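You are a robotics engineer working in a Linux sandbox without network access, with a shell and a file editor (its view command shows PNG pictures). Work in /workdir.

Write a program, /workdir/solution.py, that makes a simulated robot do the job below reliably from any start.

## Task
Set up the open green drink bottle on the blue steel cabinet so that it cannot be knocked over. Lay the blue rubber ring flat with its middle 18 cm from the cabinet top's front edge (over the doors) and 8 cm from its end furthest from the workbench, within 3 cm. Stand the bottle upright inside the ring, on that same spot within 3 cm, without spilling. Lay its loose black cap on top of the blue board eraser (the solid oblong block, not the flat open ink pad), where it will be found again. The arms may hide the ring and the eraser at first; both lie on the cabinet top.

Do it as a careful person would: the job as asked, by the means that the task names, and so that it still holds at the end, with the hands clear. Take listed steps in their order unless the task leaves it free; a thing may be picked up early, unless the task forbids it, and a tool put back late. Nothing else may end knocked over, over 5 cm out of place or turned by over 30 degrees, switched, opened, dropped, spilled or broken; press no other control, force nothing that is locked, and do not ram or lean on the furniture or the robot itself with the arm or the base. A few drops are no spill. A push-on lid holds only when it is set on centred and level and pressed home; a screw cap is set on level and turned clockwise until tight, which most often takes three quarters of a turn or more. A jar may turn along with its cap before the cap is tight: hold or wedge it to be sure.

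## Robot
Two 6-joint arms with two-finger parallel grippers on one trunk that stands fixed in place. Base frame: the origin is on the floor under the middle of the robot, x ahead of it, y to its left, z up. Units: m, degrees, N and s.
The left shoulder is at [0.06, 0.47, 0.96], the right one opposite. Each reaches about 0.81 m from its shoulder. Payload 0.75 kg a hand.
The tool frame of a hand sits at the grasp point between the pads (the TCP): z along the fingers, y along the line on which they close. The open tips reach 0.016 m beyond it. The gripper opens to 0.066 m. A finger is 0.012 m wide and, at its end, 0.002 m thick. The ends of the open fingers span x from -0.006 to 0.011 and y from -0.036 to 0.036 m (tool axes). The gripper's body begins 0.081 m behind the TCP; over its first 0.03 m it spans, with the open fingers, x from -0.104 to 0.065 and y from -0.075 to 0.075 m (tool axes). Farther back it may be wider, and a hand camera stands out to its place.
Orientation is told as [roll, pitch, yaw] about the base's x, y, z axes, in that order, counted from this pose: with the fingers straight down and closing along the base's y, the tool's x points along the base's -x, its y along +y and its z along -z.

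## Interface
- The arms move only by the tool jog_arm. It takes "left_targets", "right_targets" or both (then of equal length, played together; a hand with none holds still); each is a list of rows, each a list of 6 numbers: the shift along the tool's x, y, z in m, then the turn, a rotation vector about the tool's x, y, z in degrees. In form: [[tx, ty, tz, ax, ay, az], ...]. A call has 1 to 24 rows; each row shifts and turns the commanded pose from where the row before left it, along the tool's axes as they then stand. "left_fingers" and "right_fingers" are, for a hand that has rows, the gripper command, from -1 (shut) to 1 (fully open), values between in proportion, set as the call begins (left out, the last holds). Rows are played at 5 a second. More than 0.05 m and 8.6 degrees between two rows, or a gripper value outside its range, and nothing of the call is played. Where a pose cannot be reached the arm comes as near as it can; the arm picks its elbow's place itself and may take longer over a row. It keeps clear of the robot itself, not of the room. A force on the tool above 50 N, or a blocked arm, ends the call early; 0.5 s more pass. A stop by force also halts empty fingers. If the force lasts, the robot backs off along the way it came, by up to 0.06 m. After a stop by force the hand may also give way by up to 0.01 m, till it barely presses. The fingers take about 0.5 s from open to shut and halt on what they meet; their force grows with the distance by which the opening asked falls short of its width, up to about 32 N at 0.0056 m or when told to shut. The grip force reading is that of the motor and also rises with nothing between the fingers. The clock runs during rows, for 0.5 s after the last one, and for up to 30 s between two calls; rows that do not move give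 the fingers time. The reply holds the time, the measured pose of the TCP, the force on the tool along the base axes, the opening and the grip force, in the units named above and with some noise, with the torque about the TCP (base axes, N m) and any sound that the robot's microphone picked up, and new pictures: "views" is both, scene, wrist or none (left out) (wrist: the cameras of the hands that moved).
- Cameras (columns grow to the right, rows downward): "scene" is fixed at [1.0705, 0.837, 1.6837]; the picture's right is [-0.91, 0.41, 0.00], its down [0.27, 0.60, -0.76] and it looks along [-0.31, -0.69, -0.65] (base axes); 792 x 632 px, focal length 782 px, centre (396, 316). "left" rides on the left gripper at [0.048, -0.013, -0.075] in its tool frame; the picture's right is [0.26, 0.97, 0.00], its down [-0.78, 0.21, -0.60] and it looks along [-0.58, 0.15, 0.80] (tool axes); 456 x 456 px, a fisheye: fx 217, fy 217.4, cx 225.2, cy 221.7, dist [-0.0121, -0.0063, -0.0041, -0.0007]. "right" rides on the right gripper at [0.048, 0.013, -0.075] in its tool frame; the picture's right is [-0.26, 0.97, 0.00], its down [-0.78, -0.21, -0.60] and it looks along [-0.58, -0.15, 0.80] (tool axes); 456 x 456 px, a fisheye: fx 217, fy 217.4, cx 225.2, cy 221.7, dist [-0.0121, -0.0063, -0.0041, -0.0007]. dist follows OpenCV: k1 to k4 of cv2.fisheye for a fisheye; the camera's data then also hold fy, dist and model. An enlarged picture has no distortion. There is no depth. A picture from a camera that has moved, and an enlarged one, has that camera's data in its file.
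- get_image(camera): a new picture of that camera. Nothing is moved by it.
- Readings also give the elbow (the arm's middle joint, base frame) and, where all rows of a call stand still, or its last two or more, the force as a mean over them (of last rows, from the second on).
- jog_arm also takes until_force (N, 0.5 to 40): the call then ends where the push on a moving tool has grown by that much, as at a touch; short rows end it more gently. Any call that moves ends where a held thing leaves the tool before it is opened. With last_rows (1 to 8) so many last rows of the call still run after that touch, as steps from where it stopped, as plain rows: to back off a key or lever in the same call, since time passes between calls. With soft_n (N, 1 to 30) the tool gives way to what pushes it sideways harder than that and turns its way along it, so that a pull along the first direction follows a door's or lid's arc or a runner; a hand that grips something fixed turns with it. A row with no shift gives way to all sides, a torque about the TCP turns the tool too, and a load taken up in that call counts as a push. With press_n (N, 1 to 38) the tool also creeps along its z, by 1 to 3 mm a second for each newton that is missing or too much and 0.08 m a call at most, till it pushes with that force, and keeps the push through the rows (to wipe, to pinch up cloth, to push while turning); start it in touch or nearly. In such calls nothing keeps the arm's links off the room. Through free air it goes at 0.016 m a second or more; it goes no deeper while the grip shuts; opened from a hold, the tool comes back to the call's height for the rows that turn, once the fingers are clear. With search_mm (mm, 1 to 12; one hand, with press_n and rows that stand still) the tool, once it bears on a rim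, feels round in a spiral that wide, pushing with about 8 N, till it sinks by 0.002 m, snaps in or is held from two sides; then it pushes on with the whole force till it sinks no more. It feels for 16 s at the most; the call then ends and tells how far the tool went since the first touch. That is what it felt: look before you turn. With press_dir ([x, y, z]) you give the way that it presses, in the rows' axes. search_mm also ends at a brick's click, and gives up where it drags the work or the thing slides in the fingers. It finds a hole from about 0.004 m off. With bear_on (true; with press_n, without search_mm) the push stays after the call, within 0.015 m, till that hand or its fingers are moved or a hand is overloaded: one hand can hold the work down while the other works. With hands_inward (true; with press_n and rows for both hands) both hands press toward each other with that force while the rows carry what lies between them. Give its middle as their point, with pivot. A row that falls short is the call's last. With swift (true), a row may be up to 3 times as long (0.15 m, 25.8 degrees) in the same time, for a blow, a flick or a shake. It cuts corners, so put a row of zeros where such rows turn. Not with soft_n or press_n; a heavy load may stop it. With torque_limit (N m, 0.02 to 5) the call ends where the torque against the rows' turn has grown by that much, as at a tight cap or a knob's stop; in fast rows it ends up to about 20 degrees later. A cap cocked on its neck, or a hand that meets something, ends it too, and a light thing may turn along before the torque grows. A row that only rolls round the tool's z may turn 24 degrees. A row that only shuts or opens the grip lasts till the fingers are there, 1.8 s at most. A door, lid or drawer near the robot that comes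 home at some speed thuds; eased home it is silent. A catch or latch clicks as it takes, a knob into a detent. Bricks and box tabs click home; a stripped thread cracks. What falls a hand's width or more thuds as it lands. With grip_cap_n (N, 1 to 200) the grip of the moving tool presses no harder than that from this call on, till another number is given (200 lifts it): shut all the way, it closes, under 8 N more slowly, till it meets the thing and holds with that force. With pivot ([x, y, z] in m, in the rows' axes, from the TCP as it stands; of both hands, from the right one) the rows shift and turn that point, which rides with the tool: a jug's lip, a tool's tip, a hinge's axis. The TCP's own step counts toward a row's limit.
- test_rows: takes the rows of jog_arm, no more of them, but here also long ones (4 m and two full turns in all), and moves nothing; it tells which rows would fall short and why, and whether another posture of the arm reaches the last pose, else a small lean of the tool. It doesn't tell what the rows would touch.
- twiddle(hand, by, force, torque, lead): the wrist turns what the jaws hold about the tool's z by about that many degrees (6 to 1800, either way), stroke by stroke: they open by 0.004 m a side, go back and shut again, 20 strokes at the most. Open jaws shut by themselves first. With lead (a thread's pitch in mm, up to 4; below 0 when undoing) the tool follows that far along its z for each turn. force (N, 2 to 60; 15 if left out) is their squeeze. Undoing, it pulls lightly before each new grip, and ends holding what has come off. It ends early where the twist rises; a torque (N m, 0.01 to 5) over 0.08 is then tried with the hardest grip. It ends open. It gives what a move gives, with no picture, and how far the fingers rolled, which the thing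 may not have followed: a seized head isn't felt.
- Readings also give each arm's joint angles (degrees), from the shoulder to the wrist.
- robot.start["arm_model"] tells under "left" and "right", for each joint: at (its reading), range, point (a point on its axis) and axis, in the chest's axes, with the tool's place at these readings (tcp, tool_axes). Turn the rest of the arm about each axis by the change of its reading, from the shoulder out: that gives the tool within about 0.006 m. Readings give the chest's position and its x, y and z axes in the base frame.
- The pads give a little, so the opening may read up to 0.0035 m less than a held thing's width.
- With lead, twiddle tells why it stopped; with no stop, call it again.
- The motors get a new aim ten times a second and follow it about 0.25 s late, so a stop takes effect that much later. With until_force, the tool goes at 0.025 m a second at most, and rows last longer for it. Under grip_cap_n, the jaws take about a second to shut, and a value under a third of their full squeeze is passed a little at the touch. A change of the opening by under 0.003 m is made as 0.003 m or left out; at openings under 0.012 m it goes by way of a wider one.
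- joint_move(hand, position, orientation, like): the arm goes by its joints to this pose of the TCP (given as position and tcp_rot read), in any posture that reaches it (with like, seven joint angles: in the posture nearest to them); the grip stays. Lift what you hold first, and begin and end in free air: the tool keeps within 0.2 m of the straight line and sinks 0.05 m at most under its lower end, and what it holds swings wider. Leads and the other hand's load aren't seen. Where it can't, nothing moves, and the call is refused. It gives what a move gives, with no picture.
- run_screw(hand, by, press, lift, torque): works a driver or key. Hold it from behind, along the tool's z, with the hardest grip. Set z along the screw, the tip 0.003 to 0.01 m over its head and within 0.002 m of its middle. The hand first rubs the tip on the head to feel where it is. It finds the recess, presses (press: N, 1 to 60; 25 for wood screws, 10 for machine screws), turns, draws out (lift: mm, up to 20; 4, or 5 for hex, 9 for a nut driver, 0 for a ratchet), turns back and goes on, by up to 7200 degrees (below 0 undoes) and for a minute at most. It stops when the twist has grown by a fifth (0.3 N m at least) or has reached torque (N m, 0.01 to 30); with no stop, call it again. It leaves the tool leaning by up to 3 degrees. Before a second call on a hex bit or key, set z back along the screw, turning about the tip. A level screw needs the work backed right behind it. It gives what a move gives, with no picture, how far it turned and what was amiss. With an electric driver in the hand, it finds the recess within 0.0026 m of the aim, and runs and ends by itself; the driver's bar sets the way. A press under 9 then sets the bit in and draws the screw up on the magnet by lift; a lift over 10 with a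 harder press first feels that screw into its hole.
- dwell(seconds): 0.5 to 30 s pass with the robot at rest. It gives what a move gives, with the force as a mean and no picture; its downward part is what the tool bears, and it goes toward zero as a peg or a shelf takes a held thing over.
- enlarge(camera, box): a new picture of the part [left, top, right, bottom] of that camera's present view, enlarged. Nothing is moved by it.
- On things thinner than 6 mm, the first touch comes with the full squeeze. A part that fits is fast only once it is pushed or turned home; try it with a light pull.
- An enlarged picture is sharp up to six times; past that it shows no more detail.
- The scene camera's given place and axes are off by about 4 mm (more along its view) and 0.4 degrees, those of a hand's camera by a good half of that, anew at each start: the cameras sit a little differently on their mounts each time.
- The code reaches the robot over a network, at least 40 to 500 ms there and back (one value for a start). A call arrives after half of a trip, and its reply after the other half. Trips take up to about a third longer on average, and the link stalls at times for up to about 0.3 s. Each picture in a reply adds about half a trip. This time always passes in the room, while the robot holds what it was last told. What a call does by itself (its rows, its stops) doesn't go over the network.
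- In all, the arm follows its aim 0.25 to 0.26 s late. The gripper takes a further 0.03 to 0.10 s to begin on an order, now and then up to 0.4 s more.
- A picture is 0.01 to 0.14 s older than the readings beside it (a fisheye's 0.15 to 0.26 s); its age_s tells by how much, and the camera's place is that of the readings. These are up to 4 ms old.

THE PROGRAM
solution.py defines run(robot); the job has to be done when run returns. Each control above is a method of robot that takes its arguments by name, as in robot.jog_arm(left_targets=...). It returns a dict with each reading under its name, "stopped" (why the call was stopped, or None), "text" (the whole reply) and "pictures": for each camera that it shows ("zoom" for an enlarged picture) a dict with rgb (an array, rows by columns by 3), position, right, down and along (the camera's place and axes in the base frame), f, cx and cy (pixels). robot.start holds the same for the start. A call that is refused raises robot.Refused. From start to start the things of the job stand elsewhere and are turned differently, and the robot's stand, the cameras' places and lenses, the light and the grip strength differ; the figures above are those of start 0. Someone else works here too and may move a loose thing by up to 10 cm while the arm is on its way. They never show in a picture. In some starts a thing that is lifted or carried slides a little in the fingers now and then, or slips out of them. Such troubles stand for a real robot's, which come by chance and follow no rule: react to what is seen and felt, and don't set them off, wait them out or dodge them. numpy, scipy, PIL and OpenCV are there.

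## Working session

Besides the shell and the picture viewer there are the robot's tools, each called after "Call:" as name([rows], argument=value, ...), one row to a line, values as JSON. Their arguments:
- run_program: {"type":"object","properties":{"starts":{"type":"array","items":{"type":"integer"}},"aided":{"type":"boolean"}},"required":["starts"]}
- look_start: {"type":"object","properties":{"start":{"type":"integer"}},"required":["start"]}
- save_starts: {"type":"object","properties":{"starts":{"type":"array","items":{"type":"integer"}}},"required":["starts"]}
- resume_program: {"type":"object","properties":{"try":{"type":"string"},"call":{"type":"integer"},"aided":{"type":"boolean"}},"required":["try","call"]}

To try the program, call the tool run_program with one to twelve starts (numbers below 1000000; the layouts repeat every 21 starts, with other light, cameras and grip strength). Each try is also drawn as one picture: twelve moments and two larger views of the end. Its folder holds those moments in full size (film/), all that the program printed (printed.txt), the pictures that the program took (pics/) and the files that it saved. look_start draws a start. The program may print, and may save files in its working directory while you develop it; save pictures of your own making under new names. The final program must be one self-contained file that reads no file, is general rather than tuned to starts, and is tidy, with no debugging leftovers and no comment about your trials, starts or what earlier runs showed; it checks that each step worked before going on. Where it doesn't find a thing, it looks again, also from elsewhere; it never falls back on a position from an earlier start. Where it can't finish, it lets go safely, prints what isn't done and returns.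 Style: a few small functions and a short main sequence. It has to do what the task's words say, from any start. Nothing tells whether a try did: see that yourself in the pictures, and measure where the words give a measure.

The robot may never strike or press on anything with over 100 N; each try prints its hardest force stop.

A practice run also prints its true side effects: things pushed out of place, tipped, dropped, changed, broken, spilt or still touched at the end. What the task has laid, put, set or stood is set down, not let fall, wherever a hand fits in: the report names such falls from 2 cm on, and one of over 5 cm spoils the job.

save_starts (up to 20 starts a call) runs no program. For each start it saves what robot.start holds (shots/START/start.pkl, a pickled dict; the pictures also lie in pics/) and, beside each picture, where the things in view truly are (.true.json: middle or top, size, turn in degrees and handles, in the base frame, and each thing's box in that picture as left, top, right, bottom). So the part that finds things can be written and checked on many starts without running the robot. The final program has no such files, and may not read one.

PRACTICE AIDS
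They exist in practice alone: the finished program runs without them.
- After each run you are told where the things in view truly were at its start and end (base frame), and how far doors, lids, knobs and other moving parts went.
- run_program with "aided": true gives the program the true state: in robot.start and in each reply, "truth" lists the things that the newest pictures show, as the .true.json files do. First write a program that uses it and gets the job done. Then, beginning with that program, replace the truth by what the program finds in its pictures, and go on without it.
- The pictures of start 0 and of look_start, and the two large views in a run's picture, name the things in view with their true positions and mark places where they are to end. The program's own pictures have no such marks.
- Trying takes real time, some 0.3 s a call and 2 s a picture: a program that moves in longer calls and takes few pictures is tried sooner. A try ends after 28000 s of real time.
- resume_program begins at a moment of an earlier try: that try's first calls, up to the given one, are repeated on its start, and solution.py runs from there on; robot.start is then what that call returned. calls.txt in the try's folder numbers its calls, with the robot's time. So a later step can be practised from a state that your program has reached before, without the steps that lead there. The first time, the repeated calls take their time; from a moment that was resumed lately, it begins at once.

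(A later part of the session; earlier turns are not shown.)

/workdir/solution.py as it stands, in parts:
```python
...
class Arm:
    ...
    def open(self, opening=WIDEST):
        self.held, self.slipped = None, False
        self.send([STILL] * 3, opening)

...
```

View /workdir/runs/041_start124/film.png

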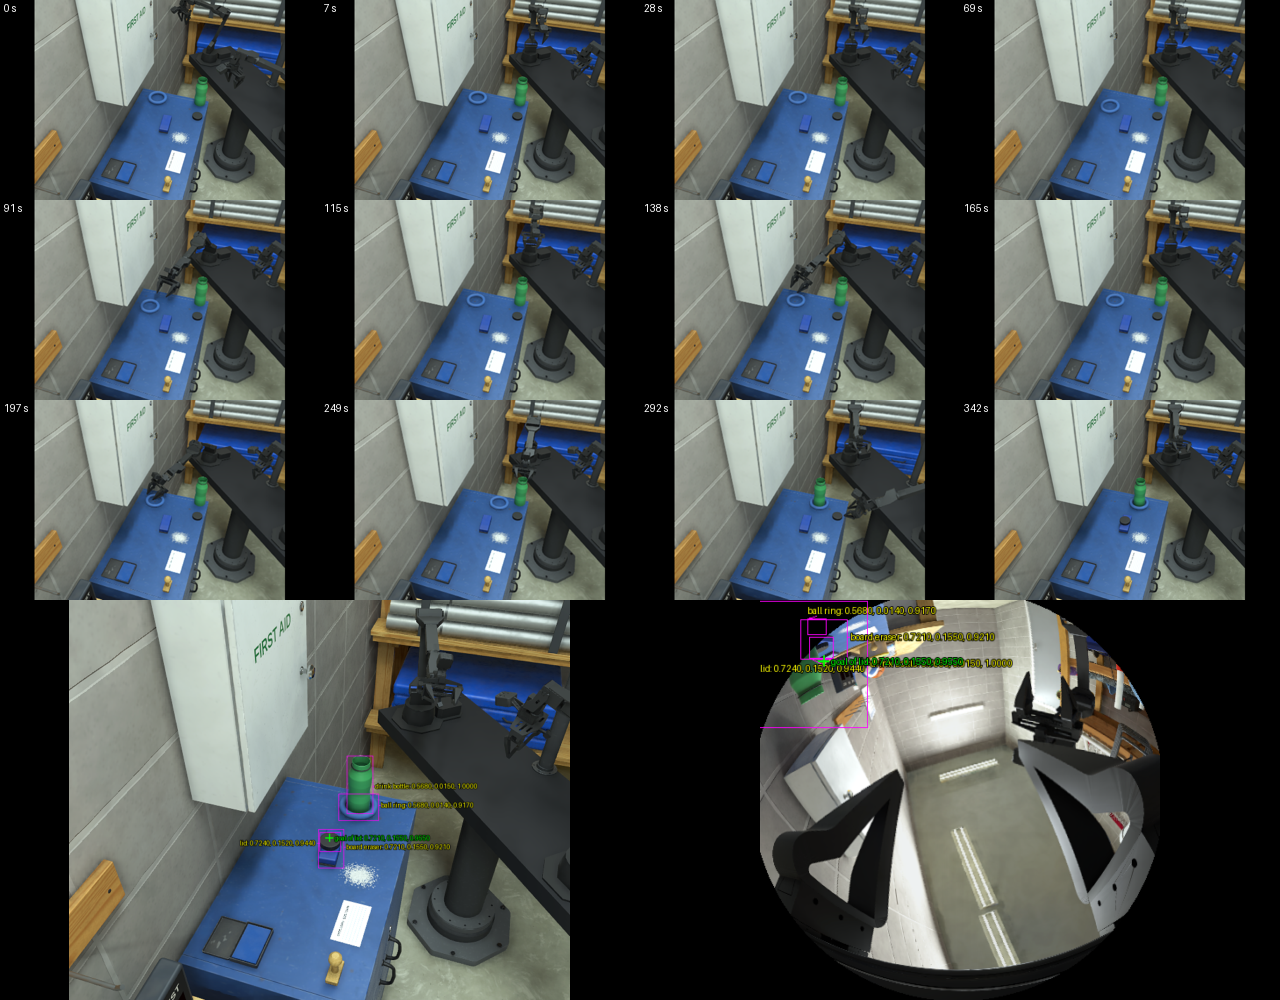

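View /workdir/runs/041_start121/film.png

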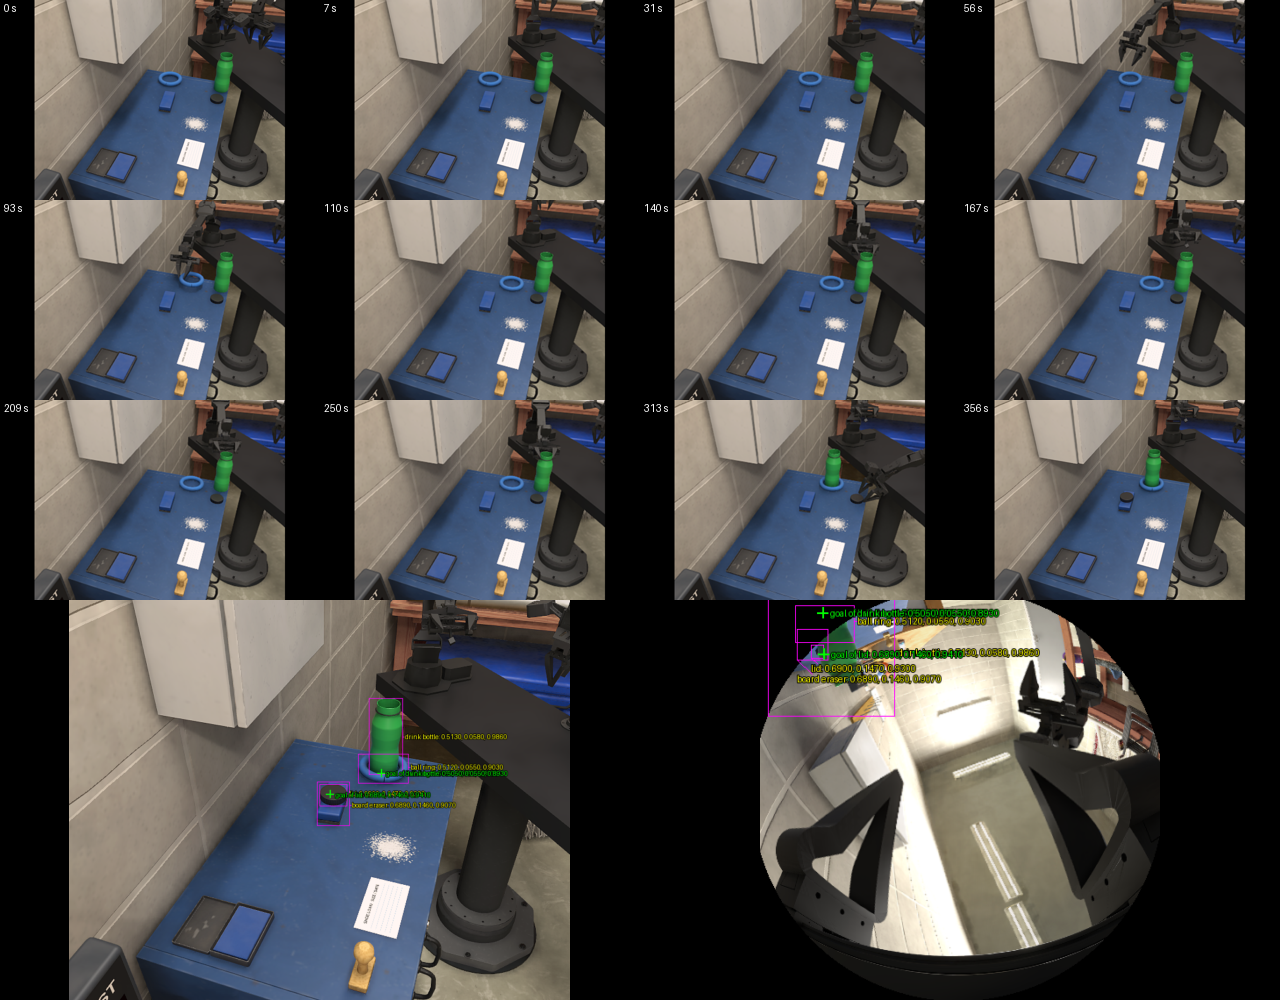

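Call:
run_program(starts=[3004,3005,3006,3007,3008,3009,3010,3011,3012,3013,3014,3016])

```text
start 3004: the program ran to its end; ended at 252 s after 121 calls; force stops 0; side effects: none; picture: runs/042_start3004/film.png
truly, at the start (base frame, m): ball ring middle [0.652, -0.019, 0.905], turned 142.0 degrees; steel cabinet top top [0.768, 0.271, 0.894], turned -128.0 degrees; drink bottle middle [0.428, 0.119, 0.988], turned 119.0 degrees; lid middle [0.495, 0.218, 0.902], turned 142.0 degrees; board eraser middle [0.691, 0.183, 0.909], turned -45.0 degrees
truly, at the end (base frame, m): ball ring middle [0.551, 0.068, 0.905], turned 167.0 degrees; steel cabinet top top [0.768, 0.271, 0.894], turned -128.0 degrees; drink bottle middle [0.553, 0.069, 0.988], turned 109.0 degrees; lid middle [0.692, 0.183, 0.932], turned 137.0 degrees; board eraser middle [0.69, 0.182, 0.909], turned -45.0 degrees
Done.

start 3005: the program ran to its end; ended at 210 s after 119 calls; force stops 0; side effects: none; picture: runs/042_start3005/film.png
truly, at the start (base frame, m): ball ring middle [0.634, -0.192, 0.911], turned 131.0 degrees; steel cabinet top top [0.802, 0.072, 0.9], turned -139.0 degrees; drink bottle middle [0.458, 0.003, 0.994], turned -85.0 degrees; lid middle [0.525, 0.071, 0.908], turned 131.0 degrees; board eraser middle [0.65, 0.108, 0.915], turned 128.0 degrees
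truly, at the end (base frame, m): ball ring middle [0.557, -0.089, 0.911], turned 149.0 degrees; steel cabinet top top [0.802, 0.072, 0.9], turned -139.0 degrees; drink bottle middle [0.559, -0.087, 0.994], turned -98.0 degrees; lid middle [0.655, 0.106, 0.938], turned 140.0 degrees; board eraser middle [0.652, 0.107, 0.915], turned 128.0 degrees
Done.

start 3006: the program ran to its end; ended at 253 s after 121 calls; force stops 0; side effects: none; picture: runs/042_start3006/film.png
truly, at the start (base frame, m): ball ring middle [0.626, -0.15, 0.914], turned -37.0 degrees; steel cabinet top top [0.781, 0.107, 0.903], turned -137.0 degrees; drink bottle middle [0.409, 0.015, 0.997], turned 153.0 degrees; lid middle [0.503, 0.098, 0.911], turned 133.0 degrees; board eraser middle [0.67, 0.032, 0.918], turned -1.0 degrees
truly, at the end (base frame, m): ball ring middle [0.542, -0.06, 0.914], turned -28.0 degrees; steel cabinet top top [0.781, 0.107, 0.903], turned -137.0 degrees; drink bottle middle [0.542, -0.06, 0.997], turned 139.0 degrees; lid middle [0.675, 0.03, 0.941], turned 150.0 degrees; board eraser middle [0.672, 0.031, 0.918], turned -1.0 degrees
truly, parts that move: right steel cabinet door turns from 0 (shut) to 105 (open) degrees: 0 at the start, 0 to 0 on the way, 0 at the end
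Done.

start 3007: the program ran to its end; ended at 231 s after 117 calls; force stops 0; side effects: none; picture: runs/042_start3007/film.png
truly, at the start (base frame, m): ball ring middle [0.645, -0.146, 0.907], turned 136.0 degrees; steel cabinet top top [0.796, 0.093, 0.896], turned -139.0 degrees; drink bottle middle [0.429, 0.012, 0.99], turned -167.0 degrees; lid middle [0.518, 0.092, 0.904], turned 131.0 degrees; board eraser middle [0.691, 0.047, 0.911], turned 72.0 degrees
truly, at the end (base frame, m): ball ring middle [0.548, -0.066, 0.907], turned 153.0 degrees; steel cabinet top top [0.796, 0.093, 0.896], turned -139.0 degrees; drink bottle middle [0.55, -0.063, 0.99], turned -180.0 degrees; lid middle [0.694, 0.045, 0.934], turned 121.0 degrees; board eraser middle [0.691, 0.047, 0.911], turned 72.0 degrees
truly, parts that move: right steel cabinet door turns from 0 (shut) to 105 (open) degrees: 0 at the start, 0 to 0 on the way, 0 at the end
Done.

start 3008: the program ran to its end; ended at 226 s after 132 calls; force stops 0; side effects: none; picture: runs/042_start3008/film.png
truly, at the start (base frame, m): ball ring middle [0.623, -0.054, 0.913], turned -118.0 degrees; steel cabinet top top [0.719, 0.23, 0.902], turned -129.0 degrees; drink bottle middle [0.368, 0.087, 0.996], turned -80.0 degrees; lid middle [0.446, 0.18, 0.91], turned 141.0 degrees; board eraser middle [0.632, 0.172, 0.917], turned -91.0 degrees; index card middle [0.695, 0.428, 0.903], turned -129.0 degrees
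truly, at the end (base frame, m): ball ring middle [0.5, 0.027, 0.913], turned -112.0 degrees; steel cabinet top top [0.719, 0.23, 0.902], turned -129.0 degrees; drink bottle middle [0.502, 0.028, 0.996], turned -94.0 degrees; lid middle [0.637, 0.168, 0.94], turned 151.0 degrees; board eraser middle [0.634, 0.17, 0.917], turned -91.0 degrees
Trouble: the ring is no longer where it was
Done.

start 3009: the program ran to its end; ended at 229 s after 122 calls; force stops 0; side effects: none; picture: runs/042_start3009/film.png
truly, at the start (base frame, m): ball ring middle [0.662, -0.118, 0.919], turned 52.0 degrees; steel cabinet top top [0.793, 0.159, 0.908], turned -134.0 degrees; drink bottle middle [0.45, 0.081, 1.002], turned 139.0 degrees; lid middle [0.517, 0.135, 0.916], turned 136.0 degrees; board eraser middle [0.726, 0.157, 0.923], turned -11.0 degrees
truly, at the end (base frame, m): ball ring middle [0.556, -0.023, 0.919], turned 78.0 degrees; steel cabinet top top [0.793, 0.159, 0.908], turned -134.0 degrees; drink bottle middle [0.557, -0.021, 1.002], turned 124.0 degrees; lid middle [0.726, 0.159, 0.946], turned 131.0 degrees; board eraser middle [0.726, 0.157, 0.923], turned -11.0 degrees
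Done.

start 3010: the program ran to its end; ended at 244 s after 121 calls; force stops 0; side effects: none; picture: runs/042_start3010/film.png
truly, at the start (base frame, m): ball ring middle [0.628, -0.092, 0.911], turned -131.0 degrees; steel cabinet top top [0.813, 0.155, 0.9], turned -139.0 degrees; drink bottle middle [0.456, 0.086, 0.994], turned 117.0 degrees; lid middle [0.535, 0.154, 0.908], turned 131.0 degrees; board eraser middle [0.682, 0.088, 0.915], turned 97.0 degrees
truly, at the end (base frame, m): ball ring middle [0.561, -0.003, 0.911], turned -122.0 degrees; steel cabinet top top [0.813, 0.155, 0.9], turned -139.0 degrees; drink bottle middle [0.562, -0.001, 0.994], turned 108.0 degrees; lid middle [0.683, 0.089, 0.938], turned 143.0 degrees; board eraser middle [0.685, 0.089, 0.915], turned 97.0 degrees
truly, parts that move: right steel cabinet door turns from 0 (shut) to 105 (open) degrees: 0 at the start, 0 to 0 on the way, 0 at the end
Done.

start 3011: the program ran to its end; ended at 246 s after 121 calls; force stops 0; side effects: none; picture: runs/042_start3011/film.png
truly, at the start (base frame, m): ball ring middle [0.641, -0.095, 0.909], turned 130.0 degrees; steel cabinet top top [0.813, 0.166, 0.899], turned -140.0 degrees; drink bottle middle [0.462, 0.097, 0.992], turned -173.0 degrees; lid middle [0.536, 0.169, 0.906], turned 130.0 degrees; board eraser middle [0.695, 0.077, 0.913], turned -119.0 degrees
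truly, at the end (base frame, m): ball ring middle [0.566, 0.012, 0.909], turned 151.0 degrees; steel cabinet top top [0.813, 0.166, 0.899], turned -140.0 degrees; drink bottle middle [0.567, 0.012, 0.992], turned 176.0 degrees; lid middle [0.702, 0.072, 0.936], turned 100.0 degrees; board eraser middle [0.697, 0.076, 0.913], turned -119.0 degrees
Done.

start 3012: the program ran to its end; ended at 287 s after 136 calls; force stops 0; side effects: none; picture: runs/042_start3012/film.png
truly, at the start (base frame, m): ball ring middle [0.661, -0.117, 0.907], turned -130.0 degrees; steel cabinet top top [0.797, 0.186, 0.896], turned -131.0 degrees; drink bottle middle [0.46, 0.07, 0.99], turned 109.0 degrees; lid middle [0.522, 0.145, 0.904], turned 139.0 degrees; board eraser middle [0.68, 0.092, 0.911], turned 106.0 degrees
truly, at the end (base frame, m): ball ring middle [0.577, -0.009, 0.907], turned -77.0 degrees; steel cabinet top top [0.797, 0.186, 0.896], turned -131.0 degrees; drink bottle middle [0.578, -0.011, 0.99], turned 101.0 degrees; lid middle [0.684, 0.09, 0.934], turned 123.0 degrees; board eraser middle [0.681, 0.091, 0.911], turned 106.0 degrees
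Trouble: the ring is no longer where it was
Done.

start 3013: the program ran to its end; ended at 236 s after 118 calls; force stops 0; side effects: none; picture: runs/042_start3013/film.png
truly, at the start (base frame, m): ball ring middle [0.647, -0.157, 0.909], turned 37.0 degrees; steel cabinet top top [0.753, 0.067, 0.899], turned -141.0 degrees; drink bottle middle [0.396, 0.008, 0.993], turned 121.0 degrees; lid middle [0.476, 0.077, 0.907], turned 129.0 degrees; board eraser middle [0.61, 0.02, 0.914], turned 10.0 degrees
truly, at the end (base frame, m): ball ring middle [0.491, -0.074, 0.909], turned 82.0 degrees; steel cabinet top top [0.753, 0.067, 0.899], turned -141.0 degrees; drink bottle middle [0.491, -0.072, 0.993], turned 107.0 degrees; lid middle [0.61, 0.021, 0.937], turned 119.0 degrees; board eraser middle [0.61, 0.017, 0.914], turned 10.0 degrees
Done.

start 3014: the program ran to its end; ended at 316 s after 137 calls; force stops 0; side effects: none; picture: runs/042_start3014/film.png
truly, at the start (base frame, m): ball ring middle [0.602, -0.055, 0.902], turned 138.0 degrees; steel cabinet top top [0.738, 0.226, 0.891], turned -132.0 degrees; drink bottle middle [0.388, 0.1, 0.985], turned 82.0 degrees; lid middle [0.462, 0.193, 0.899], turned 138.0 degrees; board eraser middle [0.636, 0.18, 0.906], turned 175.0 degrees
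truly, at the end (base frame, m): ball ring middle [0.509, 0.037, 0.902], turned -166.0 degrees; steel cabinet top top [0.738, 0.226, 0.891], turned -132.0 degrees; drink bottle middle [0.508, 0.041, 0.985], turned 73.0 degrees; lid middle [0.637, 0.178, 0.929], turned 146.0 degrees; board eraser middle [0.636, 0.18, 0.906], turned 175.0 degrees
Trouble: the ring is no longer where it was
Done.

start 3016: the program ran to its end; ended at 255 s after 128 calls; force stops 0; side effects: none; picture: runs/042_start3016/film.png
truly, at the start (base frame, m): ball ring middle [0.708, -0.141, 0.911], turned 33.0 degrees; steel cabinet top top [0.831, 0.048, 0.9], turned -141.0 degrees; drink bottle middle [0.451, -0.012, 0.994], turned -52.0 degrees; lid middle [0.553, 0.058, 0.908], turned 129.0 degrees; board eraser middle [0.714, 0.098, 0.915], turned 53.0 degrees
truly, at the end (base frame, m): ball ring middle [0.573, -0.103, 0.911], turned 52.0 degrees; steel cabinet top top [0.831, 0.048, 0.9], turned -141.0 degrees; drink bottle middle [0.574, -0.101, 0.994], turned -67.0 degrees; lid middle [0.716, 0.096, 0.938], turned 155.0 degrees; board eraser middle [0.716, 0.097, 0.915], turned 54.0 degrees
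truly, parts that move: right steel cabinet door turns from 0 (shut) to 105 (open) degrees: 0 at the start, 0 to 0 on the way, 0 at the end
Done.
```

```bash
cd /workdir; cat dev/meas.py
```

```text
import sys,numpy as np
for l in sys.stdin:
    s,rx,ry,tx,ty,yaw,bx,by,cx,cy,ex,ey=map(float,l.split());a=np.radians(yaw+180);R=np.array([[np.cos(a),-np.sin(a)],[np.sin(a),np.cos(a)]])
    r,b=[(np.array(p)-[tx,ty])@R for p in((rx,ry),(bx,by))];g=np.array([-300,47])
    print('%5d ring: %3.0f from front, %3.0f from end, off %2.0f | bottle off %2.0f, from ring %1.0f | cap from eraser middle %1.0f'%(s,227-r[1],r[0]+380,np.linalg.norm(r-g),np.linalg.norm(b-g),np.linalg.norm(b-r),np.hypot(cx-ex,cy-ey)))
```

```bash
cd /workdir; python3 dev/meas.py <<E
3004 551 68 768 271 -128 553 69 692 183 690 182
3005 557 -89 802 72 -139 559 -87 655 106 652 107
3006 542 -60 781 107 -137 542 -60 675 30 672 31
3007 548 -66 796 93 -139 550 -63 694 45 691 47
3008 500 27 719 230 -129 502 28 637 168 634 170
3009 556 -23 793 159 -134 557 -21 726 159 726 157
3010 561 -3 813 155 -139 562 -1 683 89 685 89
3011 566 12 813 166 -140 567 12 702 72 697 76
3012 577 -9 797 186 -131 578 -11 684 90 681 91
3013 491 -74 753 67 -141 491 -72 610 21 610 17
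3014 509 37 738 226 -132 508 41 637 178 636 180
3016 573 -103 831 48 -141 574 -101 716 96 716 97
E
python3 - <<'E'
from PIL import Image, ImageDraw
import glob
fs=sorted(glob.glob('/workdir/runs/042_start*/film.png'))
W=Image.new('RGB',(4*400,3*320))
for i,f in enumerate(fs):
    im=Image.open(f).convert('RGB').crop((69,600,570,1000)).resize((400,320))
    ImageDraw.Draw(im).text((4,4),f.split('/')[-2],fill=(255,0,0))
    W.paste(im,((i%4)*400,(i//4)*320))
W.save('/workdir/dev/ends042.png')
E
md5sum solution.py runs/042_start3016/solution.py; grep -n -E "open\(|imwrite|\.save\(|pickle|truth|DEV" solution.py
```

```text
 3004 ring: 181 from front,  86 from end, off  7 | bottle off  9, from ring 2 | cap from eraser middle 2
 3005 ring: 188 from front,  89 from end, off 12 | bottle off 14, from ring 3 | cap from eraser middle 3
 3006 ring: 186 from front,  91 from end, off 13 | bottle off 13, from ring 0 | cap from eraser middle 3
 3007 ring: 184 from front,  89 from end, off 10 | bottle off 12, from ring 4 | cap from eraser middle 4
 3008 ring: 185 from front,  84 from end, off  6 | bottle off  8, from ring 2 | cap from eraser middle 4
 3009 ring: 183 from front,  84 from end, off  5 | bottle off  7, from ring 2 | cap from eraser middle 2
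 3010 ring: 181 from front,  86 from end, off  6 | bottle off  8, from ring 2 | cap from eraser middle 2
 3011 ring: 186 from front,  92 from end, off 13 | bottle off 14, from ring 1 | cap from eraser middle 6
 3012 ring: 189 from front,  88 from end, off 12 | bottle off 13, from ring 2 | cap from eraser middle 3
 3013 ring: 172 from front,  88 from end, off 11 | bottle off 13, from ring 2 | cap from eraser middle 4
 3014 ring: 183 from front,  86 from end, off  7 | bottle off  9, from ring 4 | cap from eraser middle 2
 3016 ring: 182 from front,  84 from end, off  5 | bottle off  7, from ring 2 | cap from eraser middle 1
aacdd4cc875dd1a77e1d7cca9f08d6a5  solution.py
aacdd4cc875dd1a77e1d7cca9f08d6a5  runs/042_start3016/solution.py
664:    def open(self, opening=WIDEST):
894:    arm.open(0.04 if thing.shape is RING else WIDEST)
965:        arm.open()
```

View /workdir/dev/ends042.png

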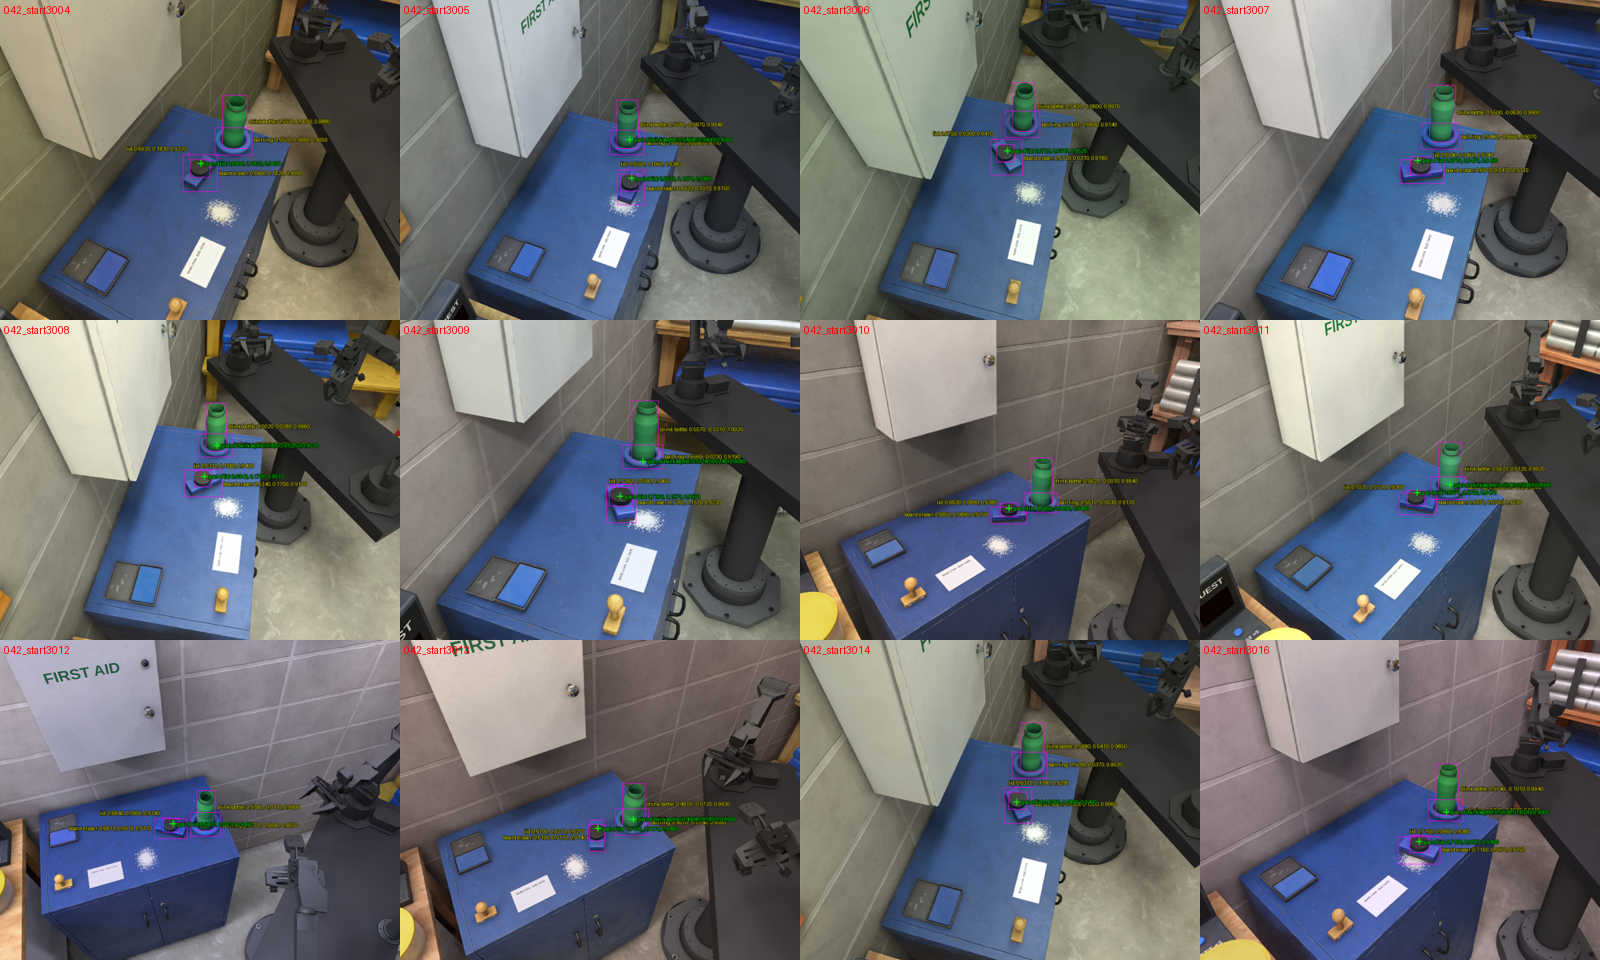

